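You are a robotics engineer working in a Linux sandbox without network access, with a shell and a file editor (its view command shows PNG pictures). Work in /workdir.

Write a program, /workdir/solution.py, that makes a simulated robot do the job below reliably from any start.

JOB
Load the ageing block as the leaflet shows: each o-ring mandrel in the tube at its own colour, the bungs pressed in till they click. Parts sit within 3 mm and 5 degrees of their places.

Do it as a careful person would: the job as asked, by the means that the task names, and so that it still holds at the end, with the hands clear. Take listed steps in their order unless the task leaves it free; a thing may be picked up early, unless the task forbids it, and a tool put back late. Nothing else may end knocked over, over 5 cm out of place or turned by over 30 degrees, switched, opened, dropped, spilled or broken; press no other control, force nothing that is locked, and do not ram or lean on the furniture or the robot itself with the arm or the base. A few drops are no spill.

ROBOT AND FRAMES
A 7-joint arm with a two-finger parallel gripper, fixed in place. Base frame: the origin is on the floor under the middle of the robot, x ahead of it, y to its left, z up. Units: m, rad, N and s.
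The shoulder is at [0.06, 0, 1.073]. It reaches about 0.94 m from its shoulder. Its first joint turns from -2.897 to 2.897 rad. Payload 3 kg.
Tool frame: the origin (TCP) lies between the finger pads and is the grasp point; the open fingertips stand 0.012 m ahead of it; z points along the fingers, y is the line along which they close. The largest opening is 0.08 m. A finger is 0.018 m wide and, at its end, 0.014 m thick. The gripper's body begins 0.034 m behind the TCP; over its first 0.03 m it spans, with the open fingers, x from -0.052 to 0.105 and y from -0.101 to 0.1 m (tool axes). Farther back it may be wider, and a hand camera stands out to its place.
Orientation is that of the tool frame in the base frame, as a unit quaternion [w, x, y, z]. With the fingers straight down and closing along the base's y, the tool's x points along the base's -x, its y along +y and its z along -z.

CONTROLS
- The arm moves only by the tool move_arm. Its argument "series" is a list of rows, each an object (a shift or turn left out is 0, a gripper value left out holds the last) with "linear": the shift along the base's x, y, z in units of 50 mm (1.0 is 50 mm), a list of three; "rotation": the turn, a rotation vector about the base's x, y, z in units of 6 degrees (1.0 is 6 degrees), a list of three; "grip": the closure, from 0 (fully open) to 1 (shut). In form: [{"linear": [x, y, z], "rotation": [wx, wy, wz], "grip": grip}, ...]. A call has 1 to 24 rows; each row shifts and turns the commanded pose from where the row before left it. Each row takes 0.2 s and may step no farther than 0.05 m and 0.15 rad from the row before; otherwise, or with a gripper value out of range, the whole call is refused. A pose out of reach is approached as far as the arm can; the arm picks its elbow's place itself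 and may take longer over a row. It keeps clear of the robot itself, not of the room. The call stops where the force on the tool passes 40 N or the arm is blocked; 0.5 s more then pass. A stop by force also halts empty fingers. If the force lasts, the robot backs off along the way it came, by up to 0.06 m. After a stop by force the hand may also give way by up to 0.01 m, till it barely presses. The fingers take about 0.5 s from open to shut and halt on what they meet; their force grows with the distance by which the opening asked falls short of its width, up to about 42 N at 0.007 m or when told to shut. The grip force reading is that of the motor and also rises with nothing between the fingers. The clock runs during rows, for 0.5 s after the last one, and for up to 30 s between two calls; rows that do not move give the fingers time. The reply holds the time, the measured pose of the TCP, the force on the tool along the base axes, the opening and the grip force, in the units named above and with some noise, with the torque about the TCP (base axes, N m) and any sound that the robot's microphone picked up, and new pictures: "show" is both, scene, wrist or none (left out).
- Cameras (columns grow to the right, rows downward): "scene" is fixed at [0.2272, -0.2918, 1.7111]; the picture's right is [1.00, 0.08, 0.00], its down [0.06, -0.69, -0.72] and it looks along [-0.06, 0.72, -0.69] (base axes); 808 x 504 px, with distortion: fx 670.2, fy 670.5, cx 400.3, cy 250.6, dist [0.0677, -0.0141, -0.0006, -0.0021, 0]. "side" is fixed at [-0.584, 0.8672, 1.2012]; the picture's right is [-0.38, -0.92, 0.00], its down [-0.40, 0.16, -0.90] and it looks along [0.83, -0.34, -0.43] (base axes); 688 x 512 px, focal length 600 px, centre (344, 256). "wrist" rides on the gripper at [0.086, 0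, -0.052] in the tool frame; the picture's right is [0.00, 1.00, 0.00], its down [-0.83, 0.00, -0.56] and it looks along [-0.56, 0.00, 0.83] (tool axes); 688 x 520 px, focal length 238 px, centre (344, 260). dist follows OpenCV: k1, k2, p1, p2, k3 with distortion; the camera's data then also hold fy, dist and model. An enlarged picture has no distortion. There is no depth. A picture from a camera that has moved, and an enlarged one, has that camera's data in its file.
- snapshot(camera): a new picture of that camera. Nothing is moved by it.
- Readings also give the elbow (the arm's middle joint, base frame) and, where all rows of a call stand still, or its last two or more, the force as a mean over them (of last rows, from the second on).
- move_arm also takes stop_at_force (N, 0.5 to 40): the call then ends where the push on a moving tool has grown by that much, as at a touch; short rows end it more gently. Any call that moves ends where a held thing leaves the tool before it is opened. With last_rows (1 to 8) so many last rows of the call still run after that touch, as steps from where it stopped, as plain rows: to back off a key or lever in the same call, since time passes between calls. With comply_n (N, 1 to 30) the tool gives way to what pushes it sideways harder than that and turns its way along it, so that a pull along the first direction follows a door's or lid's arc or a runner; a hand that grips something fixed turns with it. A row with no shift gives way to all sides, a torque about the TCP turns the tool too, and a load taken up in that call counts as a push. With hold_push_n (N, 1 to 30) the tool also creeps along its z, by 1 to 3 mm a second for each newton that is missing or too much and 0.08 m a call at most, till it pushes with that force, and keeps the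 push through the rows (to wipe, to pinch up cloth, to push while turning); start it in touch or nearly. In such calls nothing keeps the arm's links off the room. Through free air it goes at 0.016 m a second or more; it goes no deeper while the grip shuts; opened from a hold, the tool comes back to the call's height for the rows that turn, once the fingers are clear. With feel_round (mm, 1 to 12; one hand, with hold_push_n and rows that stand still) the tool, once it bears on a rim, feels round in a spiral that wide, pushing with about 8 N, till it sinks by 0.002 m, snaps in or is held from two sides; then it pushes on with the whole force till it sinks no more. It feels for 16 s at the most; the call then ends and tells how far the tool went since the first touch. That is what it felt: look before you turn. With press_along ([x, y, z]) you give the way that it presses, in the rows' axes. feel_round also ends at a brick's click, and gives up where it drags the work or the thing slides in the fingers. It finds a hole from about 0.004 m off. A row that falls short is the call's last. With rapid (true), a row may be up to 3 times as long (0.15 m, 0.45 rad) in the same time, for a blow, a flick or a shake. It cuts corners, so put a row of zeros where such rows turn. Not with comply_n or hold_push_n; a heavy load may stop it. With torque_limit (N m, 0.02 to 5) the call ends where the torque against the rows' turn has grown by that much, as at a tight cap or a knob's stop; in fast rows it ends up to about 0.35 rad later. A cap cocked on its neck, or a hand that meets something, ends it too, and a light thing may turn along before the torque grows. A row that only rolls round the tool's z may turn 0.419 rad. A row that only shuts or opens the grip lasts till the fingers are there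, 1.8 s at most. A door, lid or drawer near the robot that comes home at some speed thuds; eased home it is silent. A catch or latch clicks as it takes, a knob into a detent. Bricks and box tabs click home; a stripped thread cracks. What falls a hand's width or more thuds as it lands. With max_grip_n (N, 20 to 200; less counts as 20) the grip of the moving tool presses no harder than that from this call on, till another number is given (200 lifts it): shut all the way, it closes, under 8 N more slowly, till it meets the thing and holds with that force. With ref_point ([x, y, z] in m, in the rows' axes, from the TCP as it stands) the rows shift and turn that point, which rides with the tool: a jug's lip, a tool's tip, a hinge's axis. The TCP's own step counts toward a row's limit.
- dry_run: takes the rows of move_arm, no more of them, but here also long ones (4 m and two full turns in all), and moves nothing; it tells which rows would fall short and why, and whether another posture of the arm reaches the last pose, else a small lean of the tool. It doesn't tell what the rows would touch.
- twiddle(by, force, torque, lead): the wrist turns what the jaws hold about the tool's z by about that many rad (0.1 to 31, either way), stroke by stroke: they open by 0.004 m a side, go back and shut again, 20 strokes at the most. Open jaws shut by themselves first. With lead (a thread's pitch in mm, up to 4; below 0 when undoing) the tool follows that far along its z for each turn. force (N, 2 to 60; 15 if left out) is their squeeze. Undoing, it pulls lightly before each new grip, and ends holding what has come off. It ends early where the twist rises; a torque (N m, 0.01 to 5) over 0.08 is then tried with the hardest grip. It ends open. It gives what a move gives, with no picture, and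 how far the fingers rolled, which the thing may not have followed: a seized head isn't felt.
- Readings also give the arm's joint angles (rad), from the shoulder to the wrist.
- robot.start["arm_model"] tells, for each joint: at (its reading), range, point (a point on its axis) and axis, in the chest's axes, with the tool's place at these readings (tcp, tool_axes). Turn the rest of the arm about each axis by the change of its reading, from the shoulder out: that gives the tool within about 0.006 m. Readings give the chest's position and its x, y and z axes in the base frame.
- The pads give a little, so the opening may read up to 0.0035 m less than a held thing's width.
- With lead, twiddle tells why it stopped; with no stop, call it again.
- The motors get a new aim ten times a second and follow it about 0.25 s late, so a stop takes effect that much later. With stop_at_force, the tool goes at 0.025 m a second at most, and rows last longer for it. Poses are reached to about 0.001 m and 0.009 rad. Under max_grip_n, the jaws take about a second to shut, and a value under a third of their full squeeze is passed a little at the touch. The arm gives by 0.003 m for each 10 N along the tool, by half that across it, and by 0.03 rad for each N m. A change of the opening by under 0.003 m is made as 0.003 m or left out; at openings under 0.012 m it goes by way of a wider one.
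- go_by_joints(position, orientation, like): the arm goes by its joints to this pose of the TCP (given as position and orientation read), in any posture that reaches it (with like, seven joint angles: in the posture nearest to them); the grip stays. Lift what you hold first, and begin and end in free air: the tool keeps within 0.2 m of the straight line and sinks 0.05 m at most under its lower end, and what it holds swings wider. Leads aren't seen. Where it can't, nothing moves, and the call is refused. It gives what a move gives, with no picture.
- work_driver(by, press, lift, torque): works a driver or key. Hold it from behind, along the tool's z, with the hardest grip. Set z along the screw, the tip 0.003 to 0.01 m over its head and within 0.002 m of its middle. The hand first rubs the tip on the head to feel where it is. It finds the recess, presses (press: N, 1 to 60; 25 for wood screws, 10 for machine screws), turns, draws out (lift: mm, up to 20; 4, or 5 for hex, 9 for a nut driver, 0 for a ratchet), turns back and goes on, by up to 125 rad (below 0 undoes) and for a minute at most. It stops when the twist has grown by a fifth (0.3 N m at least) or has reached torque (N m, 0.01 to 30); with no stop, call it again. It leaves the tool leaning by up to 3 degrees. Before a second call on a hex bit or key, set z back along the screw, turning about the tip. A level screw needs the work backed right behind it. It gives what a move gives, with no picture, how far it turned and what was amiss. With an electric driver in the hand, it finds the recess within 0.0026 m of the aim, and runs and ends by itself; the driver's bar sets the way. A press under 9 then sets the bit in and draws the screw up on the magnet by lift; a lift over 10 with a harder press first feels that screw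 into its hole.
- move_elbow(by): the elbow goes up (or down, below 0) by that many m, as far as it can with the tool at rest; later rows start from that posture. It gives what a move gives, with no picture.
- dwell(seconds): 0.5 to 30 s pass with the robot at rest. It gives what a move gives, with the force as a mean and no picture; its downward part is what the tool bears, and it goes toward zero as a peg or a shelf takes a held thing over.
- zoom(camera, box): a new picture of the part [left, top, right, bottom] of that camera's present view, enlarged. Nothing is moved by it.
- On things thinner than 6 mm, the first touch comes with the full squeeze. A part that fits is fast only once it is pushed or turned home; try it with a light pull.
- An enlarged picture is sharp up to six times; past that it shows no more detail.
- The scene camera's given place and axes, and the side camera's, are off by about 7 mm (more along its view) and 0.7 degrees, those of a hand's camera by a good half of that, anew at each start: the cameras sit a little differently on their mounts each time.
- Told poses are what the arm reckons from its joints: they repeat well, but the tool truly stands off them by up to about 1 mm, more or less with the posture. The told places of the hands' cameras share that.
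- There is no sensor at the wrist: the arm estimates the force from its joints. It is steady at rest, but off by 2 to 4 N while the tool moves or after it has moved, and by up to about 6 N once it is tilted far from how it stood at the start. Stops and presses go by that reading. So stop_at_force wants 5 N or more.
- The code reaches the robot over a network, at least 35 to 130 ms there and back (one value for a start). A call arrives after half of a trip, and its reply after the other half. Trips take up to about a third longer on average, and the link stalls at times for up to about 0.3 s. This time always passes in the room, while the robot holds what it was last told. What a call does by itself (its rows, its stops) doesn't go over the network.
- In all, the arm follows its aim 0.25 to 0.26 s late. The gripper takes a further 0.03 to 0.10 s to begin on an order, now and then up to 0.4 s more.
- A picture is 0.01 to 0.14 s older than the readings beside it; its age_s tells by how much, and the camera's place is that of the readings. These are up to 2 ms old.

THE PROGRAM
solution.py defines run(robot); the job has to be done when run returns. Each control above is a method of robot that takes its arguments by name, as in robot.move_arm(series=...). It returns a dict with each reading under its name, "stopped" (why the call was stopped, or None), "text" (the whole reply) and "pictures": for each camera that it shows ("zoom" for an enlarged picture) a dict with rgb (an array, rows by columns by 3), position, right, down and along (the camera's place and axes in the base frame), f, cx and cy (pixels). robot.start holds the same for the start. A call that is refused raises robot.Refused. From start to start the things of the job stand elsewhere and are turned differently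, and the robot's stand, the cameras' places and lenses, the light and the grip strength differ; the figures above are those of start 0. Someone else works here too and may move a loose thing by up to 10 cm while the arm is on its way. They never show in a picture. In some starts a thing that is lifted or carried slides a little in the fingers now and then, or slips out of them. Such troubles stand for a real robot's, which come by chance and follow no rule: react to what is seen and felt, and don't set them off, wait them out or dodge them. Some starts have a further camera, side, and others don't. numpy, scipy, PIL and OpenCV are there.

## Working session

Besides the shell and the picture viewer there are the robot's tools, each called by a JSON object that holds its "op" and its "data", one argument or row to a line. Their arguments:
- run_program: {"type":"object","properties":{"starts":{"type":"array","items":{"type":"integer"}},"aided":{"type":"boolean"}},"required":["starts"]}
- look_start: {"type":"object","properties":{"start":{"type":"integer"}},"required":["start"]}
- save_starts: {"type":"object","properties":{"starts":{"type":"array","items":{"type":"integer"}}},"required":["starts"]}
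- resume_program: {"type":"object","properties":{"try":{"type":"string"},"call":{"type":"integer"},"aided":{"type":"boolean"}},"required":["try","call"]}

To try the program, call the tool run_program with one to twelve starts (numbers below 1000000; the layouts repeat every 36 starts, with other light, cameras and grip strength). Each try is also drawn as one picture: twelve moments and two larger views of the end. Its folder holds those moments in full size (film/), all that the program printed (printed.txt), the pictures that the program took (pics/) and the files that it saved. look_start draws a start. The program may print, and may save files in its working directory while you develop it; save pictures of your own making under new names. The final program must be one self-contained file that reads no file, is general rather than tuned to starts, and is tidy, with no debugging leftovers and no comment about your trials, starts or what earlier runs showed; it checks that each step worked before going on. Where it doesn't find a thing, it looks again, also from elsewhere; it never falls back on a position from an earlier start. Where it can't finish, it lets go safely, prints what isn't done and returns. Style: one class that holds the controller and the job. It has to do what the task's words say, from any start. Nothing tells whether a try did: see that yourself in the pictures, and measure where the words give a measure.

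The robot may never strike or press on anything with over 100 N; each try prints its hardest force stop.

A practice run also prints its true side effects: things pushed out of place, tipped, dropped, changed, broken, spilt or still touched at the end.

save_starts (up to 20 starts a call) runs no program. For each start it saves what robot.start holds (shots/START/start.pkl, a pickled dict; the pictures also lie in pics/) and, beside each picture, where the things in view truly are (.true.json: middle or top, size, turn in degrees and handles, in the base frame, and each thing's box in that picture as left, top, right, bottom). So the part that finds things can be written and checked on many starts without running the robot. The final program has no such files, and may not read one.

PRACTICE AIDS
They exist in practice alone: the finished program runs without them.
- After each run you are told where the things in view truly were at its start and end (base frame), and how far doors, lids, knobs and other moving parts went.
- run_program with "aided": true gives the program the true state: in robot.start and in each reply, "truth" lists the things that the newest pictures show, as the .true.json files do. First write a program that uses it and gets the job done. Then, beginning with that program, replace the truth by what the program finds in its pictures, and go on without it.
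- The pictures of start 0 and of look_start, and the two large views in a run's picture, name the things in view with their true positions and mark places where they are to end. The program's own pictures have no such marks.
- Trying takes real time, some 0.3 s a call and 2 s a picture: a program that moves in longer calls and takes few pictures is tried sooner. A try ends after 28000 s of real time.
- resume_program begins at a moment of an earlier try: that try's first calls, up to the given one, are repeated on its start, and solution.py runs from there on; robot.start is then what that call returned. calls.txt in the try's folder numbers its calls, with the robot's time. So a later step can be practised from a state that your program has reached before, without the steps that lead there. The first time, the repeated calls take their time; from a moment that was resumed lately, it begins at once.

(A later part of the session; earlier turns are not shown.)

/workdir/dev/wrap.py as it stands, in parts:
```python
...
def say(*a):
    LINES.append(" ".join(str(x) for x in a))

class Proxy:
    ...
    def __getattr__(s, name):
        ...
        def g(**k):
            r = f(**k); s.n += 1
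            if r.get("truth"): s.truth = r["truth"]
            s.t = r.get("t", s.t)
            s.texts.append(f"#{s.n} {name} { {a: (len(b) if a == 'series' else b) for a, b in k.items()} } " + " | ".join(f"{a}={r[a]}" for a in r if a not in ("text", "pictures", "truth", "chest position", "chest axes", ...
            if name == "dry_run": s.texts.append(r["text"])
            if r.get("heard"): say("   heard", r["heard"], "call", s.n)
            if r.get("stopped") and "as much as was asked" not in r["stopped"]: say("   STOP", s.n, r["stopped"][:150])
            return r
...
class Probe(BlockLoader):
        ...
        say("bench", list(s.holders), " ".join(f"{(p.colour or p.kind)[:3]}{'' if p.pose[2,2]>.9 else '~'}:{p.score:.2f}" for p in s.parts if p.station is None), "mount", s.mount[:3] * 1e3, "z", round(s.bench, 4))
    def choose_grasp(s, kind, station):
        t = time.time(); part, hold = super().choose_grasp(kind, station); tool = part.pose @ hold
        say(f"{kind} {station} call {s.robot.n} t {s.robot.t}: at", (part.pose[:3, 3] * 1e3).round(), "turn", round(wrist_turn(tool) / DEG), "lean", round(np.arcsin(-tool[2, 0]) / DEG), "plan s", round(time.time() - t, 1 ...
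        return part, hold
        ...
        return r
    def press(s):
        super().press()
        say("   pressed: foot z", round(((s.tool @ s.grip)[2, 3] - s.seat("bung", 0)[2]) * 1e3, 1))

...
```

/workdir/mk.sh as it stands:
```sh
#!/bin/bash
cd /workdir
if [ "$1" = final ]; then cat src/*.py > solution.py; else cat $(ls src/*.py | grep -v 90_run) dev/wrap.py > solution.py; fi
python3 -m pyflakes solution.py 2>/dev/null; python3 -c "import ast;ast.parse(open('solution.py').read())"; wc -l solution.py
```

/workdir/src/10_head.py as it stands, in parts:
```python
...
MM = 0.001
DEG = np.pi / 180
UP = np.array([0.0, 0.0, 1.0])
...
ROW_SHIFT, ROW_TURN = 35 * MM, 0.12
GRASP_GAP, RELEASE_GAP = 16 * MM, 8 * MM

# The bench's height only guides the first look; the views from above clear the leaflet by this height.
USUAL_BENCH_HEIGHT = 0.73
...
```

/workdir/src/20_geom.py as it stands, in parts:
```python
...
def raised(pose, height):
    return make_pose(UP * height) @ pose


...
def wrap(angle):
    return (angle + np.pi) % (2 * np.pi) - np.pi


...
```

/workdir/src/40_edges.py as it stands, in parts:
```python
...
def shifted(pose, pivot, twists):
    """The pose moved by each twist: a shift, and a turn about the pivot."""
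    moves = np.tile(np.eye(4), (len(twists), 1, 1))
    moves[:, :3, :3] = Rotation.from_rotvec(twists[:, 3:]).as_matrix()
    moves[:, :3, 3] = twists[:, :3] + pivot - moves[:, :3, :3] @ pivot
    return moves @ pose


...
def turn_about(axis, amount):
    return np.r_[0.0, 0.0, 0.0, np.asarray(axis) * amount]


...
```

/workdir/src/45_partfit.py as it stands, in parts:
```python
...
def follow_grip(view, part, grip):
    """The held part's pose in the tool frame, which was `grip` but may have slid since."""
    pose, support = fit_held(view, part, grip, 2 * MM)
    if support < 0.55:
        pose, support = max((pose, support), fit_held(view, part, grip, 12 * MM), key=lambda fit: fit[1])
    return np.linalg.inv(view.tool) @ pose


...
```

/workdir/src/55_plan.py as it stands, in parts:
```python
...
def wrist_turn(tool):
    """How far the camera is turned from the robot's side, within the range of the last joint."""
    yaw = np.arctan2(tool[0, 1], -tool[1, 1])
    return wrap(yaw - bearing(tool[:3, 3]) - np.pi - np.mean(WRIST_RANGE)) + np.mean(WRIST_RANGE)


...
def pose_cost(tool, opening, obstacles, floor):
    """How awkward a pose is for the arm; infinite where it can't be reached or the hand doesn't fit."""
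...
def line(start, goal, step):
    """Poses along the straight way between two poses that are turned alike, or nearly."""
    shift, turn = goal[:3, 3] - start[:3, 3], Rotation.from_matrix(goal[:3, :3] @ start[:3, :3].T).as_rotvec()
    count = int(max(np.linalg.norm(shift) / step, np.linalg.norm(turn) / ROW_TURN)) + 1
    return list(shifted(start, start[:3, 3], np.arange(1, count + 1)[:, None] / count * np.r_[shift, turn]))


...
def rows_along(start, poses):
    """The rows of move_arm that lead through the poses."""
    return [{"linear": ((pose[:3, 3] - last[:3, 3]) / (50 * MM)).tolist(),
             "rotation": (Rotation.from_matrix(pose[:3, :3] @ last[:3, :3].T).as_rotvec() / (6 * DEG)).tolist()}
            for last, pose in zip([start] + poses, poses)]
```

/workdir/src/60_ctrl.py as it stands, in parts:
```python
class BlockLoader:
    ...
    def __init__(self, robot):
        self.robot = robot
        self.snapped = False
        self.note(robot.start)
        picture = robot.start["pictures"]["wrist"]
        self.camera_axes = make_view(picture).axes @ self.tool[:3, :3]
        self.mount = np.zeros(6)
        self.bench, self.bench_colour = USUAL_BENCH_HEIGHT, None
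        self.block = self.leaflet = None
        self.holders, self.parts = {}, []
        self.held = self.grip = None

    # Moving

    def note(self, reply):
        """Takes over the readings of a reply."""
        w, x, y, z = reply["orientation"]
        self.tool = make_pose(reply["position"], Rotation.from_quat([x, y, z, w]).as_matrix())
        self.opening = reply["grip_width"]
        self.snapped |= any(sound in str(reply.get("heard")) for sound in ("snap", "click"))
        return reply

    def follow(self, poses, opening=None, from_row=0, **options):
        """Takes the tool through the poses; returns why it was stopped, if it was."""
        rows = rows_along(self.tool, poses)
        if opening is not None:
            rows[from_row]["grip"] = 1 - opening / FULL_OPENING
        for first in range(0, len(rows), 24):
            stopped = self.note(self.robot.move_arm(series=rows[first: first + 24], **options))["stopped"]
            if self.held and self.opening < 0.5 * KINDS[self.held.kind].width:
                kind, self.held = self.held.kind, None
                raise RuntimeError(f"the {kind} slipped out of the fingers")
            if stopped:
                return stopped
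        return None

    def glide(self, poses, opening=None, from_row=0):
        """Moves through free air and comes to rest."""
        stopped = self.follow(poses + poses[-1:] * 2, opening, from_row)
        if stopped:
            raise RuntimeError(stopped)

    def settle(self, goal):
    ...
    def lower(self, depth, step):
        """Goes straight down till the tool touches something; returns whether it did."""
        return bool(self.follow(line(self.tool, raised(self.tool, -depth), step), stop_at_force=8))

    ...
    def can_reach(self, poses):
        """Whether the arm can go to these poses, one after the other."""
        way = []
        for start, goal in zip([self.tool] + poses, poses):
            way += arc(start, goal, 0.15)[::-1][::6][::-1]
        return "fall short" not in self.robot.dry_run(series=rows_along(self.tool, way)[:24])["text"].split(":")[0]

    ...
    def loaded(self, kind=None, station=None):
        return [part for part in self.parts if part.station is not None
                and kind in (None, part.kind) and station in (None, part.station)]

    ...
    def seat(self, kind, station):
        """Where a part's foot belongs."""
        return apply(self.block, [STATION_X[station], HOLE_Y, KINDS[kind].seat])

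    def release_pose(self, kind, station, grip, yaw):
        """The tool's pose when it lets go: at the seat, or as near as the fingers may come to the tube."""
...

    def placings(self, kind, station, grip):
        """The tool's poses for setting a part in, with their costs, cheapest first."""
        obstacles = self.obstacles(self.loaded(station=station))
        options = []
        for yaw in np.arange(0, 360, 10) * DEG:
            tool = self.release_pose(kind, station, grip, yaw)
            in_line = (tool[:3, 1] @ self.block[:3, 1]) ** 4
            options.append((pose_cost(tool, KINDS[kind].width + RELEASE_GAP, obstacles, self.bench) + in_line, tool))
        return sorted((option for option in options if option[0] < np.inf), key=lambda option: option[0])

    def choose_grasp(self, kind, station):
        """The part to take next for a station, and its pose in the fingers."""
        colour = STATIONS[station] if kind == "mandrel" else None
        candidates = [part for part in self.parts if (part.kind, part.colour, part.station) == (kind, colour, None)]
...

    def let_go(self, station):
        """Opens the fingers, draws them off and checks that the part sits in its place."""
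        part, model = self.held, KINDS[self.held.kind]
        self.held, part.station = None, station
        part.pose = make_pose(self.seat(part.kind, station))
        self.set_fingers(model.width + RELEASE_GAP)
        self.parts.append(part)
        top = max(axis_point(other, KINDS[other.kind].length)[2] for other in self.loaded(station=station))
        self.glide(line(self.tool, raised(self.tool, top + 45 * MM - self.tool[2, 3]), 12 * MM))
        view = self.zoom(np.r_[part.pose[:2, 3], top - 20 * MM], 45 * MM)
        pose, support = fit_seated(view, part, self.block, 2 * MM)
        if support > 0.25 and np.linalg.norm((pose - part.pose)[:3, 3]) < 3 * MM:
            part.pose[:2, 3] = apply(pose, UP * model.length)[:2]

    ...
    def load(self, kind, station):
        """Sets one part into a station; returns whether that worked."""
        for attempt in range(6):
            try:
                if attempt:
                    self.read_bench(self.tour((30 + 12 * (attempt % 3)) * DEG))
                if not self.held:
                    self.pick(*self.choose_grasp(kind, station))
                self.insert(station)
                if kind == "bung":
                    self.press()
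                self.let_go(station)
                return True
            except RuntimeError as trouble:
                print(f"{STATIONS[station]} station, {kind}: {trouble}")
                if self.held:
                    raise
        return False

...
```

{"op": "resume_program", "data": {
  "try": "009_start0",
  "call": 252,
  "aided": true
}}

```text
start 0: the program ran to its end; ended at 447 s after 27 calls; force stops 0; side effects: ab bung1 is still touched; picture: runs/015_start0/film.png
truly, at the start (base frame, m): ageing block middle [0.205, 0.624, 0.757], turned -33.0 degrees; ageing tube middle [-0.149, 0.755, 0.772], turned 0.0 degrees; ageing tube middle [0.018, 0.573, 0.772], turned -115.0 degrees; ageing tube middle [0.026, 0.82, 0.776], turned 64.0 degrees; ageing tube middle [0.084, 0.793, 0.776], turned 64.0 degrees; o-ring mandrel middle [0.413, 0.41, 0.762], turned 16.0 degrees; o-ring mandrel middle [0.257, 0.331, 0.762], turned 50.0 degrees; o-ring mandrel middle [0.385, 0.358, 0.762], turned -17.0 degrees; o-ring mandrel middle [0.336, 0.336, 0.762], turned 86.0 degrees; vent pipe middle [0.274, 0.464, 0.766], turned 49.0 degrees; vent pipe middle [0.309, 0.434, 0.766], turned 49.0 degrees; vent pipe middle [0.304, 0.499, 0.766], turned 49.0 degrees; vent pipe middle [0.339, 0.469, 0.766], turned 49.0 degrees; bored bung middle [0.087, 0.56, 0.742], turned 27.0 degrees; bored bung middle [0.141, 0.424, 0.742], turned 150.0 degrees; bored bung middle [0.062, 0.617, 0.742], turned -122.0 degrees
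truly, at the end (base frame, m): ageing block middle [0.205, 0.624, 0.757], turned -33.0 degrees; ageing tube middle [0.187, 0.648, 0.787], turned -9.0 degrees; ageing tube middle [0.138, 0.679, 0.787], turned -109.0 degrees; ageing tube middle [0.281, 0.584, 0.787], turned 76.0 degrees; ageing tube middle [0.234, 0.616, 0.787], turned 25.0 degrees; o-ring mandrel middle [0.138, 0.678, 0.781], turned 70.0 degrees; o-ring mandrel middle [0.187, 0.649, 0.781], turned 52.0 degrees; o-ring mandrel middle [0.234, 0.617, 0.781], turned -4.0 degrees; o-ring mandrel middle [0.351, 0.308, 0.741], turned 6.0 degrees; vent pipe middle [0.274, 0.464, 0.766], turned 49.0 degrees; vent pipe middle [0.309, 0.434, 0.766], turned 49.0 degrees; vent pipe middle [0.304, 0.499, 0.766], turned 49.0 degrees; vent pipe middle [0.339, 0.469, 0.766], turned 49.0 degrees; bored bung middle [0.087, 0.56, 0.742], turned 27.0 degrees; bored bung middle [0.138, 0.679, 0.83], turned -109.0 degrees; bored bung middle [0.062, 0.617, 0.742], turned -122.0 degrees
over [138.2 678.4 857.2] [0.1, 0.0, 2.0] -0.06 0.0301 None [([139.0, 679.0, 787.0], -134.0), ([137.0, 679.0, 847.0], -158.0)]
down [138.7 679.  842.3] [-1.3, -1.1, 3.1] 0.02 0.0301 None [([138.0, 679.0, 787.0], -134.0), ([138.0, 680.0, 832.0], -158.0)]
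twist 6 [138.3 678.5 842.4] [-0.7, -0.6, 3.1] 0.01 0.0301 None [([138.0, 679.0, 788.0], -132.0), ([138.0, 679.0, 832.0], -151.0)]
twist 12 [138.5 678.3 842.4] [-0.5, -0.4, 2.1] -0.01 0.0301 None [([138.0, 679.0, 788.0], -128.0), ([138.0, 679.0, 832.0], -145.0)]
twist 18 [138.8 678.4 842.2] [0.2, -0.5, 2.4] 0.0 0.0301 None [([138.0, 679.0, 788.0], -139.0), ([138.0, 679.0, 832.0], -139.0)]
twist 24 [138.4 678.5 842.3] [-0.3, -0.8, 1.5] -0.02 0.0301 None [([138.0, 679.0, 788.0], -133.0), ([138.0, 679.0, 832.0], -133.0)]
twist 30 [138.7 678.3 842.3] [-0.6, -1.4, 0.0] 0.13 0.0301 None [([138.0, 679.0, 788.0], -127.0), ([138.0, 679.0, 832.0], -127.0)]
twist 36 [138.4 678.2 842.3] [1.5, 0.0, -0.3] 0.12 0.0301 None [([138.0, 679.0, 788.0], -121.0), ([137.0, 678.0, 832.0], -121.0)]
twist 42 [138.5 678.4 842.4] [0.1, 0.1, 0.4] 0.01 0.0301 None [([138.0, 679.0, 788.0], -115.0), ([138.0, 679.0, 832.0], -115.0)]
twist 48 [138.9 678.6 842.3] [0.5, -0.5, 0.5] -0.06 0.0301 None [([138.0, 679.0, 788.0], -109.0), ([138.0, 679.0, 832.0], -109.0)]
press 3 [138.6 679.2 842.4] [1.1, -1.4, 6.0] -0.06 0.0301 None [([138.0, 679.0, 788.0], -109.0), ([138.0, 679.0, 832.0], -109.0)]
press 6 [138.7 679.3 842.2] [0.9, -2.3, 10.8] -0.08 0.0301 None [([138.0, 679.0, 787.0], -109.0), ([138.0, 679.0, 832.0], -109.0)]
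press 9 [139.1 679.4 840. ] [1.1, -3.7, 14.3] 0.05 0.0301 snap [([138.0, 679.0, 787.0], -109.0), ([138.0, 680.0, 830.0], -109.0)]
```

```bash
cd /workdir && grep -A1 "dry_run" runs/009_start0/texts.txt | cut -c1-400 | head -30; grep -rh -A1 "dry_run" runs/00[2-8]*/printed.txt 2>/dev/null | head; cat runs/009_start0/detail.txt | cut -c1-170 | head -70
```

```text
#1 dry_run {'series': 2} every row is in reach=
every row is in reach
--
#4 dry_run {'series': 1} every row is in reach=
every row is in reach
--
#7 dry_run {'series': 1} every row is in reach=
every row is in reach
--
#10 dry_run {'series': 1} every row is in reach=
every row is in reach
--
#13 dry_run {'series': 2} every row is in reach=
every row is in reach
--
#38 dry_run {'series': 4} every row is in reach=
every row is in reach
--
#56 dry_run {'series': 5} every row is in reach=
every row is in reach
--
#74 dry_run {'series': 4} every row is in reach=
every row is in reach
--
#91 dry_run {'series': 4} every row is in reach=
every row is in reach
--
#110 dry_run {'series': 5} every row is in reach=
every row is in reach
--
   block#29 0.99 d [-4.1  2.5 -3.4]
   block#31 0.99 d [-9.6  5.8 -2.1]
   block#33 0.97 d [-4.2  3.1 -1.3]
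   block#35 0.97 d [-5.9 -4.3 -3.2]
   block#37 0.99 d [-4.6  1.3 -3.9]
   block#25 0.95 d [-0.9 -0.4  0. ]
bench ['rack', 'stand'] tub:0.52 tub:0.46 tub:0.40 tub:0.38 red:0.73 bla:0.68 blu:0.68 gre:0.66 bun:0.89 bun:0.89 bun:0.86 bun:0.85 pip:0.65 pip:0.61 pip:0.57 pip:0.52 mo
tube 0 call 38 t 63.9: at [ 17. 574. 730.] turn -4 lean 0 plan s 3.0
   tube#41 0.52 dfoot [ 1.  -0.4 -0. ] dtop [ 1.  -0.4 -0. ]
   tube#46 0.45 dfoot [0.5 0.3 0.1] dtop [0.5 0.3 0.1]
   block#49 0.98 d [ 0.2 -0.4  0. ]
   held#50 0.55 dfoot [-0.2 -0.2 -0.4] dtop [ 0.7 -0.2 -0.4]
   held#50 0.55 dfoot [-0.2 -0.2 -0.4] dtop [ 0.7 -0.2 -0.4]
   block#50 0.99 d [ 0.4 -0.4  0. ]
   in: turn -14 foot-seat [0.1 0.2 0.3] w 0.0299
   tube#55 0.59 dfoot [ 0.3 -0.5 -0.1] dtop [ 0.3 -0.6 -0.1]
tube 1 call 56 t 95.4: at [-151.  755.  730.] turn 4 lean 12 plan s 0.3
   tube#59 0.55 dfoot [ 1.6 -0.3 -0.1] dtop [ 1.6 -0.3 -0.1]
   tube#64 0.52 dfoot [0.3 0.7 0.3] dtop [0.3 0.7 0.3]
   block#67 0.99 d [ 0.2 -0.4  0. ]
   held#68 0.54 dfoot [-0.1  0.  -0.3] dtop [ 0.4 -0.  -0.4]
   held#68 0.54 dfoot [-0.1  0.  -0.3] dtop [ 0.4 -0.  -0.4]
   block#68 0.99 d [ 0.  -0.4  0. ]
   in: turn 21 foot-seat [0.6 0.5 0.3] w 0.0295
   tube#73 0.60 dfoot [ 0.5 -0.4  0.2] dtop [ 0.5 -0.4  0.2]
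tube 2 call 74 t 123.1: at [ 82. 796. 734.] turn 52 lean 12 plan s 0.4
   tube#77 0.49 dfoot [ 2.3 -2.9 -0. ] dtop [ 2.3 -2.9 -0. ]
   tube#81 0.52 dfoot [-0.5  0.2  0.2] dtop [-0.5  0.2  0.2]
   block#84 0.98 d [-0.3 -0.4  0. ]
   held#85 0.45 dfoot [-0.1  0.1 -0.4] dtop [-0.2  0.1 -0.4]
   held#85 0.45 dfoot [-0.1  0.1 -0.4] dtop [-0.2  0.1 -0.4]
   block#85 0.99 d [-0.3 -0.2  0. ]
   in: turn 26 foot-seat [0.  0.6 0.4] w 0.029
   tube#90 0.60 dfoot [0.3 0.1 0. ] dtop [0.3 0.1 0. ]
tube 3 call 91 t 148.2: at [ 26. 824. 734.] turn -2 lean 24 plan s 0.3
   tube#94 0.59 dfoot [-0.1 -3.8 -0.1] dtop [-0.1 -3.8 -0.1]
   tube#98 0.53 dfoot [0.1 1.  0.3] dtop [0.1 1.  0.3]
   block#102 0.98 d [-0.3 -0.4  0. ]
   held#103 0.45 dfoot [ 0.8 -0.1 -0.4] dtop [ 0.7 -0.1 -0.4]
   held#103 0.45 dfoot [ 0.8 -0.1 -0.4] dtop [ 0.7 -0.1 -0.4]
   block#103 0.99 d [-0.3 -0.5  0. ]
   in: turn 31 foot-seat [-0.   0.1  0. ] w 0.0299
   tube#109 0.55 dfoot [-0.1 -0.3 -0.1] dtop [-0.1 -0.3 -0.1]
mandrel 0 call 110 t 176.8: at [412. 410. 730.] turn 1 lean 0 plan s 0.2
   mandrel#113 0.76 dfoot [ 0.9  0.4 -0.1] dtop [ 0.9  0.3 -0.1]
   mandrel#117 0.77 dfoot [ 0.9  0.4 -0.1] dtop [ 0.9  0.4 -0.1]
   block#121 0.98 d [ 0.1 -0.1  0. ]
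   held#122 0.71 dfoot [-0.1 -0.3  0.4] dtop [-0.9 -0.3  0.4]
   tube#122 0.51 dfoot [-0.4  0.2  0. ] dtop [-0.4  0.2  0. ]
   in: turn -14 foot-seat [-0.4 -0.1 32.3] w 0.013
   mandrel#127 0.57 dfoot [ 1.  -0.  -0.1] dtop [ 1.  -0.  -0.1]
mandrel 1 call 128 t 203.3: at [256. 331. 730.] turn 1 lean 0 plan s 0.2
   mandrel#131 0.80 dfoot [ 0.6  0.9 -0.1] dtop [ 0.6  0.8 -0.1]
   mandrel#135 0.78 dfoot [0.3 0.1 0. ] dtop [0.3 0.1 0. ]
   block#138 0.98 d [ 0.2 -0.1  0. ]
   held#139 0.73 dfoot [-0.6 -0.4  0.5] dtop [-1.3 -0.4  0.6]
   tube#139 0.51 dfoot [-0.2 -0.   0. ] dtop [-0.2 -0.   0. ]
   in: turn -9 foot-seat [ 0.3 -0.3 32.5] w 0.013
   mandrel#145 0.60 dfoot [0.5 0.7 0.3] dtop [0.5 0.7 0.3]
mandrel 2 call 146 t 230.0: at [385. 359. 730.] turn 2 lean 0 plan s 0.2
   mandrel#149 0.78 dfoot [ 0.3 -0.3 -0.1] dtop [ 0.3 -0.3 -0.1]
   mandrel#153 0.78 dfoot [ 0.4  0.2 -0.1] dtop [ 0.4  0.2 -0.1]
   block#156 0.98 d [-0.1  0.2  0. ]
   held#157 0.69 dfoot [-0.4 -0.2  1.2] dtop [-1.8 -0.3  1.2]
   tube#157 0.51 dfoot [-0.5  0.1  0. ] dtop [-0.5  0.1  0. ]
   in: turn -4 foot-seat [-0.2  0.2 32.3] w 0.013
   mandrel#163 0.53 dfoot [ 0.1  0.8 -0.3] dtop [ 0.1  0.8 -0.3]
mandrel 3 call 164 t 256.5: at [335. 337. 730.] turn -1 lean 0 plan s 0.2
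   mandrel#167 0.76 dfoot [ 0.6 -0.6 -0.1] dtop [ 0.6 -0.6 -0.1]
   mandrel#173 0.75 dfoot [ 0.5  0.1 -0.2] dtop [ 0.5  0.1 -0.2]
```

```bash
cd /workdir && python3 - <<'EOF'
import re
p='src/60_ctrl.py'; s=open(p).read()
s=s.replace('''        return "fall short" not in self.robot.dry_run(series=rows_along(self.tool, way)[:24])["text"].split(":")[0]''',
'''        return "every row is in reach" in self.robot.dry_run(series=rows_along(self.tool, way)[:24])["text"]''')
old=s[s.index("    def placings("):s.index("    def choose_grasp(")]
new='''    def placings(self, kind, station, grip):
        """The tool's poses for setting a part in, with their costs, cheapest first."""
        obstacles = self.obstacles(self.loaded(station=station))
        tools = [self.release_pose(kind, station, grip, yaw) for yaw in np.arange(0, 360, 10) * DEG]
        costs = np.array([pose_cost(tool, KINDS[kind].width + RELEASE_GAP, obstacles, self.bench)
                          + (tool[:3, 1] @ self.block[:3, 1]) ** 4 for tool in tools])
        if kind == "bung":
            room = sum(np.cumprod([np.roll(costs, side * step) < np.inf for step in range(1, 10)], axis=0).sum(0)
                       for side in (-1, 1))
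            costs += np.maximum(10 - room, 0)
        return [(costs[index], tools[index]) for index in np.argsort(costs) if costs[index] < np.inf]

'''
s=s.replace(old,new)
old=s[s.index("            self.snapped = False\n            self.lower("):s.index("    def let_go(")]
new='''            self.snapped = False
            depth = {"mandrel": 0.0, "bung": -TWIST_HEIGHT}.get(kind, 3 * MM)
            self.lower(self.tool[2, 3] - release[2, 3] + depth, 2.5 * MM)
            if self.tool[2, 3] - release[2, 3] < (14 if kind == "bung" else 3) * MM:
                return
        raise RuntimeError(f"the {kind} won't go in")

    def push(self, step):
        """Pushes down in steps till something clicks or the force stops the arm, then takes the load off."""
        aim, count = self.tool[2, 3], 3 if step < 2 * MM else 6
        while not self.snapped and self.tool[2, 3] - aim < 35 * MM:
            aim -= count * step
            if self.follow([raised(self.tool, -step * (index + 1)) for index in range(count)]):
                aim = self.tool[2, 3]
                break
        self.follow(line(self.tool, raised(self.tool, self.tool[2, 3] - aim), 5 * MM))

    def press(self, station):
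        """Twists the held bung to and fro in the tube, ever farther, and pushes it till it clicks."""
        home, obstacles = self.seat("bung", station), self.obstacles(self.loaded(station=station))
        start = self.tool
        foot = (start @ self.grip)[:3, 3]

        def twisted(angle):
            return shifted(start, foot, turn_about(UP, angle)[None])[0]

        def room(side):
            fits = [pose_cost(raised(twisted(side * angle), home[2] - foot[2]), self.opening + RELEASE_GAP, obstacles,
                              self.bench) < np.inf for angle in np.arange(5, 150, 5) * DEG]
            return np.cumprod(fits).sum() * 5 * DEG

        rooms = {side: room(side) for side in (-1, 1)}
        side, angle = max(rooms, key=rooms.get), 0.0
        for reach, step in ((80, 1.5), (80, 1.5), (150, 3), (150, 6)):
            if self.tool[2, 3] - start[2, 3] + foot[2] < home[2] + TWIST_HEIGHT + 2 * MM:
                goal = side * min(reach * DEG, rooms[side])
                way = [twisted(turn) for turn in np.linspace(angle, goal, int(abs(goal - angle) / ROW_TURN) + 2)]
                self.glide([raised(pose, home[2] + TWIST_HEIGHT - foot[2]) for pose in way])
                side, angle = -side, goal
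            self.push(step * MM)
            if self.snapped:
                return
        raise RuntimeError("the bung doesn't click")

'''
s=s.replace(old,new)
s=s.replace("self.press()","self.press(station)")
open(p,'w').write(s)
p='src/10_head.py'; s=open(p).read()
s=s.replace("GRASP_GAP, RELEASE_GAP = 16 * MM, 8 * MM\n","GRASP_GAP, RELEASE_GAP = 16 * MM, 8 * MM\nTWIST_HEIGHT = 6 * MM\n")
open(p,'w').write(s)
p='dev/wrap.py'; s=open(p).read()
s=s.replace('''    def press(s):
        super().press()
        say("   pressed: foot z", round(((s.tool @ s.grip)[2, 3] - s.seat("bung", 0)[2]) * 1e3, 1))''','''    def push(s, step):
        super().push(step)
        say("   pushed: foot z", round(((s.tool @ s.grip)[2, 3] - s.seat("bung", 0)[2]) * 1e3, 1), "turn", round(wrist_turn(s.tool) / DEG), "snapped", s.snapped, "Fmax", s.robot.fmax); s.robot.fmax = 0''')
s=s.replace('s.t = 0\n','s.t = 0; s.fmax = 0\n').replace('''            s.t = r.get("t", s.t)
''','''            s.t = r.get("t", s.t); s.fmax = max(s.fmax, r.get("force", [0, 0, 0])[2])
''')
open(p,'w').write(s)
p='src/45_partfit.py'; s=open(p).read()
s=s.replace("    if support < 0.55:\n","    if support < KINDS[part.kind].sure + 0.12:\n")
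open(p,'w').write(s)
EOF
./mk.sh; nproc; free -g | head -2
```

```text
1446 solution.py
2
               total        used        free      shared  buff/cache   available
Mem:               3           0           3           0           0           3
```

{"op": "run_program", "data": {
  "starts": [37,2,3,4,5,6],
  "aided": true
}}

```text
start 37: the program ran to its end; ended at 524 s after 361 calls; force stops 0; side effects: none; picture: runs/016_start37/film.png
truly, at the start (base frame, m): ageing block middle [0.256, 0.603, 0.757], turned -40.0 degrees; ageing tube middle [-0.061, 0.652, 0.772], turned 7.0 degrees; ageing tube middle [0.047, 0.6, 0.772], turned 59.0 degrees; ageing tube middle [0.002, 0.779, 0.776], turned 61.0 degrees; ageing tube middle [0.094, 0.776, 0.772], turned 129.0 degrees; o-ring mandrel middle [0.41, 0.512, 0.762], turned 118.0 degrees; o-ring mandrel middle [0.179, 0.432, 0.762], turned -51.0 degrees; o-ring mandrel middle [0.451, 0.439, 0.762], turned -21.0 degrees; o-ring mandrel middle [0.292, 0.323, 0.762], turned 9.0 degrees; vent pipe middle [0.269, 0.415, 0.766], turned 44.0 degrees; vent pipe middle [0.301, 0.381, 0.766], turned 44.0 degrees; vent pipe middle [0.302, 0.446, 0.766], turned 44.0 degrees; vent pipe middle [0.334, 0.413, 0.766], turned 44.0 degrees; bored bung middle [0.174, 0.516, 0.742], turned 101.0 degrees; bored bung middle [0.128, 0.462, 0.742], turned 102.0 degrees; bored bung middle [0.242, 0.463, 0.742], turned -164.0 degrees
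truly, at the end (base frame, m): ageing block middle [0.255, 0.603, 0.757], turned -40.0 degrees; ageing tube middle [0.195, 0.665, 0.787], turned 12.0 degrees; ageing tube middle [0.239, 0.628, 0.787], turned 15.0 degrees; ageing tube middle [0.327, 0.556, 0.787], turned 117.0 degrees; ageing tube middle [0.283, 0.592, 0.787], turned 135.0 degrees; o-ring mandrel middle [0.195, 0.664, 0.781], turned -160.0 degrees; o-ring mandrel middle [0.24, 0.629, 0.781], turned -26.0 degrees; o-ring mandrel middle [0.284, 0.592, 0.781], turned 0.0 degrees; o-ring mandrel middle [0.327, 0.556, 0.781], turned 97.0 degrees; vent pipe middle [0.195, 0.665, 0.856], turned 23.0 degrees; vent pipe middle [0.239, 0.628, 0.856], turned 45.0 degrees; vent pipe middle [0.283, 0.592, 0.856], turned 15.0 degrees; vent pipe middle [0.326, 0.555, 0.856], turned 32.0 degrees; bored bung middle [0.239, 0.628, 0.83], turned 105.0 degrees; bored bung middle [0.195, 0.665, 0.83], turned -168.0 degrees; bored bung middle [0.327, 0.556, 0.83], turned 27.0 degrees

loaded 16 calls 361 real 599

start 2: the program ran to its end; ended at 516 s after 367 calls; force stops 1, the hardest at 44 N; side effects: none; picture: runs/016_start2/film.png
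truly, at the start (base frame, m): ageing block middle [0.452, 0.632, 0.757], turned -48.0 degrees; ageing tube middle [0.22, 0.646, 0.772], turned -65.0 degrees; ageing tube middle [0.182, 0.717, 0.772], turned -175.0 degrees; ageing tube middle [0.137, 0.667, 0.772], turned 31.0 degrees; ageing tube middle [0.309, 0.807, 0.776], turned 34.0 degrees; o-ring mandrel middle [0.593, 0.532, 0.762], turned 133.0 degrees; o-ring mandrel middle [0.419, 0.342, 0.762], turned -15.0 degrees; o-ring mandrel middle [0.548, 0.396, 0.762], turned 102.0 degrees; o-ring mandrel middle [0.47, 0.416, 0.762], turned 92.0 degrees; vent pipe middle [0.385, 0.489, 0.766], turned 24.0 degrees; vent pipe middle [0.404, 0.447, 0.766], turned 24.0 degrees; vent pipe middle [0.427, 0.507, 0.766], turned 24.0 degrees; vent pipe middle [0.446, 0.465, 0.766], turned 24.0 degrees; bored bung middle [0.363, 0.568, 0.742], turned -100.0 degrees; bored bung middle [0.322, 0.645, 0.742], turned 21.0 degrees; bored bung middle [0.335, 0.512, 0.742], turned -38.0 degrees
truly, at the end (base frame, m): ageing block middle [0.452, 0.632, 0.757], turned -48.0 degrees; ageing tube middle [0.478, 0.617, 0.787], turned -149.0 degrees; ageing tube middle [0.401, 0.702, 0.787], turned -82.0 degrees; ageing tube middle [0.44, 0.659, 0.787], turned -12.0 degrees; ageing tube middle [0.516, 0.574, 0.787], turned 89.0 degrees; o-ring mandrel middle [0.401, 0.703, 0.781], turned -62.0 degrees; o-ring mandrel middle [0.439, 0.66, 0.781], turned -44.0 degrees; o-ring mandrel middle [0.477, 0.617, 0.781], turned 106.0 degrees; o-ring mandrel middle [0.515, 0.573, 0.781], turned 112.0 degrees; vent pipe middle [0.402, 0.701, 0.856], turned 5.0 degrees; vent pipe middle [0.44, 0.659, 0.856], turned 25.0 degrees; vent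 pipe middle [0.478, 0.617, 0.856], turned 11.0 degrees; vent pipe middle [0.516, 0.574, 0.856], turned 25.0 degrees; bored bung middle [0.516, 0.574, 0.83], turned -91.0 degrees; bored bung middle [0.44, 0.659, 0.83], turned -12.0 degrees; bored bung middle [0.478, 0.617, 0.83], turned -59.0 degrees

loaded 16 calls 367 real 593

start 3: the program ran to its end; ended at 403 s after 289 calls; force stops 4, the hardest at 45 N; side effects: ab bung1 is still touched; picture: runs/016_start3/film.png
truly, at the start (base frame, m): ageing block middle [0.635, 0.273, 0.757], turned -42.0 degrees; ageing tube middle [0.491, 0.429, 0.772], turned -129.0 degrees; ageing tube middle [0.429, 0.437, 0.772], turned 116.0 degrees; ageing tube middle [0.421, 0.526, 0.772], turned 91.0 degrees; ageing tube middle [0.622, 0.461, 0.776], turned 4.0 degrees; o-ring mandrel middle [0.635, 0.092, 0.762], turned -174.0 degrees; o-ring mandrel middle [0.583, -0.059, 0.762], turned -2.0 degrees; o-ring mandrel middle [0.672, 0.042, 0.762], turned -160.0 degrees; o-ring mandrel middle [0.495, -0.033, 0.762], turned 11.0 degrees; vent pipe middle [0.509, 0.108, 0.766], turned -2.0 degrees; vent pipe middle [0.508, 0.062, 0.766], turned -2.0 degrees; vent pipe middle [0.555, 0.106, 0.766], turned -2.0 degrees; vent pipe middle [0.554, 0.06, 0.766], turned -2.0 degrees; bored bung middle [0.416, 0.305, 0.742], turned 2.0 degrees; bored bung middle [0.47, 0.337, 0.742], turned 9.0 degrees; bored bung middle [0.456, 0.242, 0.742], turned -175.0 degrees
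truly, at the end (base frame, m): ageing block middle [0.635, 0.273, 0.757], turned -42.0 degrees; ageing tube middle [0.704, 0.222, 0.788], turned -137.0 degrees; ageing tube middle [0.662, 0.26, 0.787], turned 104.0 degrees; ageing tube middle [0.619, 0.298, 0.787], turned 58.0 degrees; ageing tube middle [0.577, 0.337, 0.787], turned -13.0 degrees; o-ring mandrel middle [0.576, 0.337, 0.781], turned -168.0 degrees; o-ring mandrel middle [0.619, 0.298, 0.781], turned 27.0 degrees; o-ring mandrel middle [0.662, 0.261, 0.781], turned -94.0 degrees; o-ring mandrel middle [0.703, 0.222, 0.781], turned 44.0 degrees; vent pipe middle [0.509, 0.108, 0.766], turned -2.0 degrees; vent pipe middle [0.508, 0.062, 0.766], turned -2.0 degrees; vent pipe middle [0.555, 0.106, 0.766], turned -2.0 degrees; vent pipe middle [0.554, 0.06, 0.766], turned -2.0 degrees; bored bung middle [0.577, 0.337, 0.83], turned -13.0 degrees; bored bung middle [0.724, 0.227, 0.842], turned -22.0 degrees; bored bung middle [0.619, 0.298, 0.83], turned -122.0 degrees
[289] green station, bung: the bung doesn't click
Traceback (most recent call last):
  File "solution.py", line 1441, in run
    job.do_job()
    ~~~~~~~~~~^^
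  File "solution.py", line 1364, in do_job
    self.load(kind, station)
    ~~~~~~~~~^^^^^^^^^^^^^^^
  File "solution.py", line 1350, in load
    self.press(station)
    ~~~~~~~~~~^^^^^^^^^
  File "solution.py", line 1322, in press
    raise RuntimeError("the bung doesn't click")
RuntimeError: the bung doesn't click

loaded 11 calls 289 real 511

start 4: the program ran to its end; ended at 424 s after 301 calls; force stops 2, the hardest at 42 N; side effects: ab vent0 is still touched; picture: runs/016_start4/film.png
truly, at the start (base frame, m): ageing block middle [0.249, -0.575, 0.757], turned 0.0 degrees; ageing tube middle [0.531, -0.332, 0.772], turned -25.0 degrees; ageing tube middle [0.319, -0.465, 0.772], turned -39.0 degrees; ageing tube middle [0.606, -0.483, 0.772], turned -20.0 degrees; ageing tube middle [0.411, -0.478, 0.776], turned -103.0 degrees; o-ring mandrel middle [-0.058, -0.575, 0.762], turned -33.0 degrees; o-ring mandrel middle [0.053, -0.493, 0.762], turned 78.0 degrees; o-ring mandrel middle [-0.012, -0.447, 0.762], turned -63.0 degrees; o-ring mandrel middle [-0.073, -0.434, 0.762], turned -100.0 degrees; vent pipe middle [0.183, -0.447, 0.766], turned -80.0 degrees; vent pipe middle [0.137, -0.455, 0.766], turned -80.0 degrees; vent pipe middle [0.191, -0.492, 0.766], turned -80.0 degrees; vent pipe middle [0.146, -0.5, 0.766], turned -80.0 degrees; bored bung middle [0.342, -0.358, 0.742], turned -41.0 degrees; bored bung middle [0.258, -0.369, 0.742], turned -123.0 degrees; bored bung middle [0.067, -0.312, 0.742], turned 62.0 degrees
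truly, at the end (base frame, m): ageing block middle [0.249, -0.575, 0.757], turned 0.0 degrees; ageing tube middle [0.335, -0.567, 0.787], turned 17.0 degrees; ageing tube middle [0.163, -0.566, 0.787], turned -73.0 degrees; ageing tube middle [0.22, -0.566, 0.787], turned 34.0 degrees; ageing tube middle [0.277, -0.566, 0.787], turned -105.0 degrees; o-ring mandrel middle [0.162, -0.566, 0.781], turned -23.0 degrees; o-ring mandrel middle [0.221, -0.566, 0.781], turned -143.0 degrees; o-ring mandrel middle [0.277, -0.566, 0.781], turned -44.0 degrees; o-ring mandrel middle [0.334, -0.566, 0.781], turned -9.0 degrees; vent pipe middle [0.163, -0.563, 0.902], turned -122.0 degrees; vent pipe middle [0.137, -0.456, 0.766], turned -79.0 degrees; vent pipe middle [0.191, -0.492, 0.766], turned -79.0 degrees; vent pipe middle [0.146, -0.501, 0.766], turned -79.0 degrees; bored bung middle [0.22, -0.566, 0.83], turned -146.0 degrees; bored bung middle [0.277, -0.566, 0.83], turned -105.0 degrees; bored bung middle [0.163, -0.566, 0.83], turned 107.0 degrees
[301] red station, pipe: the block isn't where it was
Traceback (most recent call last):
  File "solution.py", line 1441, in run
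    job.do_job()
    ~~~~~~~~~~^^
  File "solution.py", line 1364, in do_job
    self.load(kind, station)
    ~~~~~~~~~^^^^^^^^^^^^^^^
  File "solution.py", line 1348, in load
    self.insert(station)
    ~~~~~~~~~~~^^^^^^^^^
  File "solution.py", line 1424, in insert
    r = super().insert(station)
  File "solution.py", line 1276, in insert
    raise RuntimeError("the block isn't where it was")
RuntimeError: the block isn't where it was

loaded 12 calls 301 real 524

start 5: the program ran to its end; ended at 500 s after 356 calls; force stops 1, the hardest at 51 N; side effects: none; picture: runs/016_start5/film.png
truly, at the start (base frame, m): ageing block middle [0.338, 0.579, 0.757], turned -43.0 degrees; ageing tube middle [-0.056, 0.808, 0.772], turned -103.0 degrees; ageing tube middle [0.085, 0.761, 0.776], turned 51.0 degrees; ageing tube middle [0.076, 0.851, 0.776], turned 51.0 degrees; ageing tube middle [0.215, 0.731, 0.772], turned -74.0 degrees; o-ring mandrel middle [0.349, 0.392, 0.762], turned -27.0 degrees; o-ring mandrel middle [0.213, 0.422, 0.762], turned 16.0 degrees; o-ring mandrel middle [0.486, 0.352, 0.762], turned 41.0 degrees; o-ring mandrel middle [0.289, 0.34, 0.762], turned 65.0 degrees; vent pipe middle [0.444, 0.472, 0.766], turned 36.0 degrees; vent pipe middle [0.471, 0.435, 0.766], turned 36.0 degrees; vent pipe middle [0.482, 0.499, 0.766], turned 36.0 degrees; vent pipe middle [0.508, 0.461, 0.766], turned 36.0 degrees; bored bung middle [0.057, 0.5, 0.742], turned -121.0 degrees; bored bung middle [0.151, 0.602, 0.742], turned -62.0 degrees; bored bung middle [0.107, 0.441, 0.742], turned -6.0 degrees
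truly, at the end (base frame, m): ageing block middle [0.338, 0.579, 0.757], turned -43.0 degrees; ageing tube middle [0.365, 0.566, 0.787], turned -96.0 degrees; ageing tube middle [0.323, 0.605, 0.787], turned 77.0 degrees; ageing tube middle [0.406, 0.527, 0.787], turned 146.0 degrees; ageing tube middle [0.28, 0.643, 0.787], turned -32.0 degrees; o-ring mandrel middle [0.28, 0.642, 0.781], turned 35.0 degrees; o-ring mandrel middle [0.323, 0.605, 0.781], turned -38.0 degrees; o-ring mandrel middle [0.364, 0.567, 0.781], turned 41.0 degrees; o-ring mandrel middle [0.405, 0.527, 0.781], turned 103.0 degrees; vent pipe middle [0.407, 0.527, 0.856], turned 95.0 degrees; vent pipe middle [0.281, 0.643, 0.856], turned 15.0 degrees; vent pipe middle [0.364, 0.566, 0.856], turned 75.0 degrees; vent pipe middle [0.323, 0.606, 0.856], turned 7.0 degrees; bored bung middle [0.28, 0.643, 0.83], turned -32.0 degrees; bored bung middle [0.406, 0.527, 0.83], turned 56.0 degrees; bored bung middle [0.323, 0.605, 0.83], turned 77.0 degrees

loaded 16 calls 356 real 584

start 6: the program ran to its end; ended at 393 s after 264 calls; force stops 1, the hardest at 70 N; side effects: ab bung1 is still touched; picture: runs/016_start6/film.png
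truly, at the start (base frame, m): ageing block middle [0.581, 0.424, 0.757], turned 148.0 degrees; ageing tube middle [0.264, 0.487, 0.772], turned -85.0 degrees; ageing tube middle [0.215, 0.43, 0.772], turned 13.0 degrees; ageing tube middle [0.285, 0.711, 0.772], turned 167.0 degrees; ageing tube middle [0.373, 0.648, 0.776], turned 63.0 degrees; o-ring mandrel middle [0.696, 0.248, 0.762], turned 74.0 degrees; o-ring mandrel middle [0.65, 0.207, 0.762], turned 106.0 degrees; o-ring mandrel middle [0.646, 0.104, 0.762], turned 54.0 degrees; o-ring mandrel middle [0.631, 0.012, 0.762], turned -101.0 degrees; vent pipe middle [0.51, 0.19, 0.766], turned 61.0 degrees; vent pipe middle [0.55, 0.167, 0.766], turned 61.0 degrees; vent pipe middle [0.533, 0.23, 0.766], turned 61.0 degrees; vent pipe middle [0.573, 0.207, 0.766], turned 61.0 degrees; bored bung middle [0.318, 0.382, 0.742], turned -28.0 degrees; bored bung middle [0.436, 0.54, 0.742], turned -175.0 degrees; bored bung middle [0.427, 0.351, 0.742], turned -144.0 degrees
truly, at the end (base frame, m): ageing block middle [0.581, 0.424, 0.757], turned 148.0 degrees; ageing tube middle [0.552, 0.431, 0.787], turned -113.0 degrees; ageing tube middle [0.648, 0.371, 0.787], turned 5.0 degrees; ageing tube middle [0.6, 0.401, 0.787], turned 99.0 degrees; ageing tube middle [0.504, 0.462, 0.787], turned 103.0 degrees; o-ring mandrel middle [0.648, 0.371, 0.781], turned 93.0 degrees; o-ring mandrel middle [0.6, 0.401, 0.781], turned 103.0 degrees; o-ring mandrel middle [0.551, 0.432, 0.781], turned 139.0 degrees; o-ring mandrel middle [0.505, 0.463, 0.781], turned -46.0 degrees; vent pipe middle [0.51, 0.19, 0.766], turned 61.0 degrees; vent pipe middle [0.55, 0.167, 0.766], turned 61.0 degrees; vent pipe middle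 [0.533, 0.23, 0.766], turned 61.0 degrees; vent pipe middle [0.573, 0.207, 0.766], turned 61.0 degrees; bored bung middle [0.6, 0.401, 0.83], turned 9.0 degrees; bored bung middle [0.504, 0.461, 0.87], turned -45.0 degrees; bored bung middle [0.648, 0.371, 0.83], turned -85.0 degrees
[264] green station, bung: the block isn't where it was
Traceback (most recent call last):
  File "solution.py", line 1441, in run
    job.do_job()
    ~~~~~~~~~~^^
  File "solution.py", line 1364, in do_job
    self.load(kind, station)
    ~~~~~~~~~^^^^^^^^^^^^^^^
  File "solution.py", line 1348, in load
    self.insert(station)
    ~~~~~~~~~~~^^^^^^^^^
  File "solution.py", line 1424, in insert
    r = super().insert(station)
  File "solution.py", line 1276, in insert
    raise RuntimeError("the block isn't where it was")
RuntimeError: the block isn't where it was

loaded 11 calls 264 real 442
```

```bash
cd /workdir; for s in 37 2 3 4 5 6; do echo == $s; grep -E "STOP|pushed|heard|!!" runs/016_start$s/detail.txt | cut -c1-150; done; echo; sed -n '/^bung 3/,$p' runs/016_start3/detail.txt | cut -c1-150 | head -24; tail -22 runs/016_start4/detail.txt | cut -c1-150 | head -12;  sed -n '/^bung 3/,$p' runs/016_start6/detail.txt | cut -c1-150 | head -8
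```

```text
== 37
   heard snap call 209
   pushed: foot z 0.1 turn 91 snapped True Fmax 28.7
   heard snap call 236
   pushed: foot z -0.1 turn 16 snapped True Fmax 15.1
   heard snap call 258
   pushed: foot z -1.1 turn 31 snapped True Fmax 23.5
   heard snap call 283
   pushed: foot z -0.4 turn 105 snapped True Fmax 16.7
== 2
   STOP 208 stopped in row 3: the force on the tool passed its limit at 44 N (the readings are from after the stop); the commanded pose is now the mea
   pushed: foot z 4.8 turn -64 snapped False Fmax 35.6
   heard snap call 216
   pushed: foot z -1.8 turn 96 snapped True Fmax 29.9
   heard snap call 244
   pushed: foot z 0.7 turn -50 snapped True Fmax 29.4
   heard snap call 265
   pushed: foot z 0.7 turn -56 snapped True Fmax 15.1
   heard snap call 288
   pushed: foot z -0.9 turn 29 snapped True Fmax 16.5
== 3
   heard snap call 201
   pushed: foot z -0.2 turn -23 snapped True Fmax 20.0
   heard snap call 226
   pushed: foot z -0.5 turn 52 snapped True Fmax 28.7
   heard snap call 250
   pushed: foot z -1.2 turn 57 snapped True Fmax 20.0
   STOP 277 stopped in row 2: the force on the tool passed its limit at 41 N (the readings are from after the stop); the commanded pose is now the mea
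   pushed: foot z 13.6 turn -19 snapped False Fmax 36.1
   STOP 283 stopped in row 3: the force on the tool passed its limit at 43 N (the readings are from after the stop); the commanded pose is now the mea
   pushed: foot z 14.1 turn -19 snapped False Fmax 32.4
   STOP 286 stopped in row 3: the force on the tool passed its limit at 43 N (the readings are from after the stop); the commanded pose is now the mea
   pushed: foot z 13.7 turn -19 snapped False Fmax 34.0
   STOP 288 stopped in row 5: the force on the tool passed its limit at 45 N (the readings are from after the stop); the commanded pose is now the mea
   pushed: foot z 12.6 turn -19 snapped False Fmax 4.5
!! green station, bung: the bung doesn't click
== 4
   heard snap call 199
   pushed: foot z 1.5 turn 29 snapped True Fmax 28.3
   STOP 226 stopped in row 3: the force on the tool passed its limit at 42 N (the readings are from after the stop); the commanded pose is now the mea
   pushed: foot z 3.9 turn -56 snapped False Fmax 37.4
   STOP 233 stopped in row 3: the force on the tool passed its limit at 41 N (the readings are from after the stop); the commanded pose is now the mea
   pushed: foot z 4.3 turn 24 snapped False Fmax 36.3
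   heard snap call 236
   pushed: foot z -1.2 turn -96 snapped True Fmax 30.0
   heard snap call 258
   pushed: foot z -0.2 turn 19 snapped True Fmax 25.4
   heard snap call 281
   pushed: foot z 1.0 turn 104 snapped True Fmax 28.4
!! red station, pipe: the block isn't where it was
== 5
   heard snap call 202
   pushed: foot z -4.2 turn 99 snapped True Fmax 22.7
   heard snap call 225
   pushed: foot z -1.7 turn 103 snapped True Fmax 22.2
   heard snap call 252
   STOP 252 stopped in row 3: the force on the tool passed its limit at 51 N (the readings are from after the stop); the commanded pose is now the mea
   pushed: foot z -2.9 turn 109 snapped True Fmax 32.6
   heard snap call 278
   pushed: foot z -1.4 turn 113 snapped True Fmax 28.5
== 6
   heard snap call 199
   STOP 199 stopped in row 3: the force on the tool passed its limit at 70 N (the readings are from after the stop); the commanded pose is now the mea
   pushed: foot z -2.1 turn 67 snapped True Fmax 32.2
   heard snap call 225
   pushed: foot z -1.7 turn 54 snapped True Fmax 19.6
   heard snap call 247
   pushed: foot z 0.6 turn 49 snapped True Fmax 15.8
!! green station, bung: the block isn't where it was

bung 3 call 255 t 360.6: at [470. 337. 731.] turn -9 lean 0 plan s 0.3
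   bung#258 0.87 dfoot [ 0.9  0.6 -0. ] dtop [ 0.9  0.6 -0. ]
   bung#263 0.75 dfoot [0.3 0.3 0.1] dtop [0.3 0.3 0.1]
   block#266 0.99 d [-0.4 -1.2  0. ]
   held#267 0.57 dfoot [-1.3 -0.   0.7] dtop [-1.6 -0.   0.7]
   held#267 0.58 dfoot [ 3.6 -0.4 -1.9] dtop [ 2.5 -0.4 -1.9]
   tube#267 0.45 dfoot [-0.2 -0.  -0. ] dtop [-0.2 -0.  -0. ]
   in: turn -19 foot-seat [ 0.4 -1.6 13.6] w 0.0298
   STOP 277 stopped in row 2: the force on the tool passed its limit at 41 N (the readings are from after the stop); the commanded pose is now the mea
   pushed: foot z 13.6 turn -19 snapped False Fmax 36.1
   STOP 283 stopped in row 3: the force on the tool passed its limit at 43 N (the readings are from after the stop); the commanded pose is now the mea
   pushed: foot z 14.1 turn -19 snapped False Fmax 32.4
   STOP 286 stopped in row 3: the force on the tool passed its limit at 43 N (the readings are from after the stop); the commanded pose is now the mea
   pushed: foot z 13.7 turn -19 snapped False Fmax 34.0
   STOP 288 stopped in row 5: the force on the tool passed its limit at 45 N (the readings are from after the stop); the commanded pose is now the mea
   pushed: foot z 12.6 turn -19 snapped False Fmax 4.5
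!! green station, bung: the bung doesn't click
[289] green station, bung: the bung doesn't click
Traceback (most recent call last):
  File "solution.py", line 1441, in run
    job.do_job()
    ~~~~~~~~~~^^
  File "solution.py", line 1364, in do_job
    self.load(kind, station)
pipe 0 call 286 t 403.6: at [ 183. -446.  734.] turn 35 lean 0 plan s 0.4
   pipe#289 0.90 dfoot [-0.1 -0.9 -0.1] dtop [-0.1 -0.9 -0.1]
   pipe#294 0.86 dfoot [ 0.9 -0.8 -0. ] dtop [ 0.9 -0.8 -0. ]
   block#301 0.35 d [ 0.9 -0.8  0. ]
!! red station, pipe: the block isn't where it was
[301] red station, pipe: the block isn't where it was
Traceback (most recent call last):
  File "solution.py", line 1441, in run
    job.do_job()
    ~~~~~~~~~~^^
  File "solution.py", line 1364, in do_job
bung 3 call 252 t 372.6: at [434. 541. 730.] turn -85 lean 0 plan s 0.4
   bung#256 0.84 dfoot [ 1.2  0.1 -0. ] dtop [ 1.2  0.1 -0. ]
   bung#260 0.83 dfoot [-0.  -0.  -0.1] dtop [ 0.  -0.  -0.1]
   block#264 0.43 d [0.4 0.5 0. ]
!! green station, bung: the block isn't where it was
[264] green station, bung: the block isn't where it was
Traceback (most recent call last):
  File "solution.py", line 1441, in run
```

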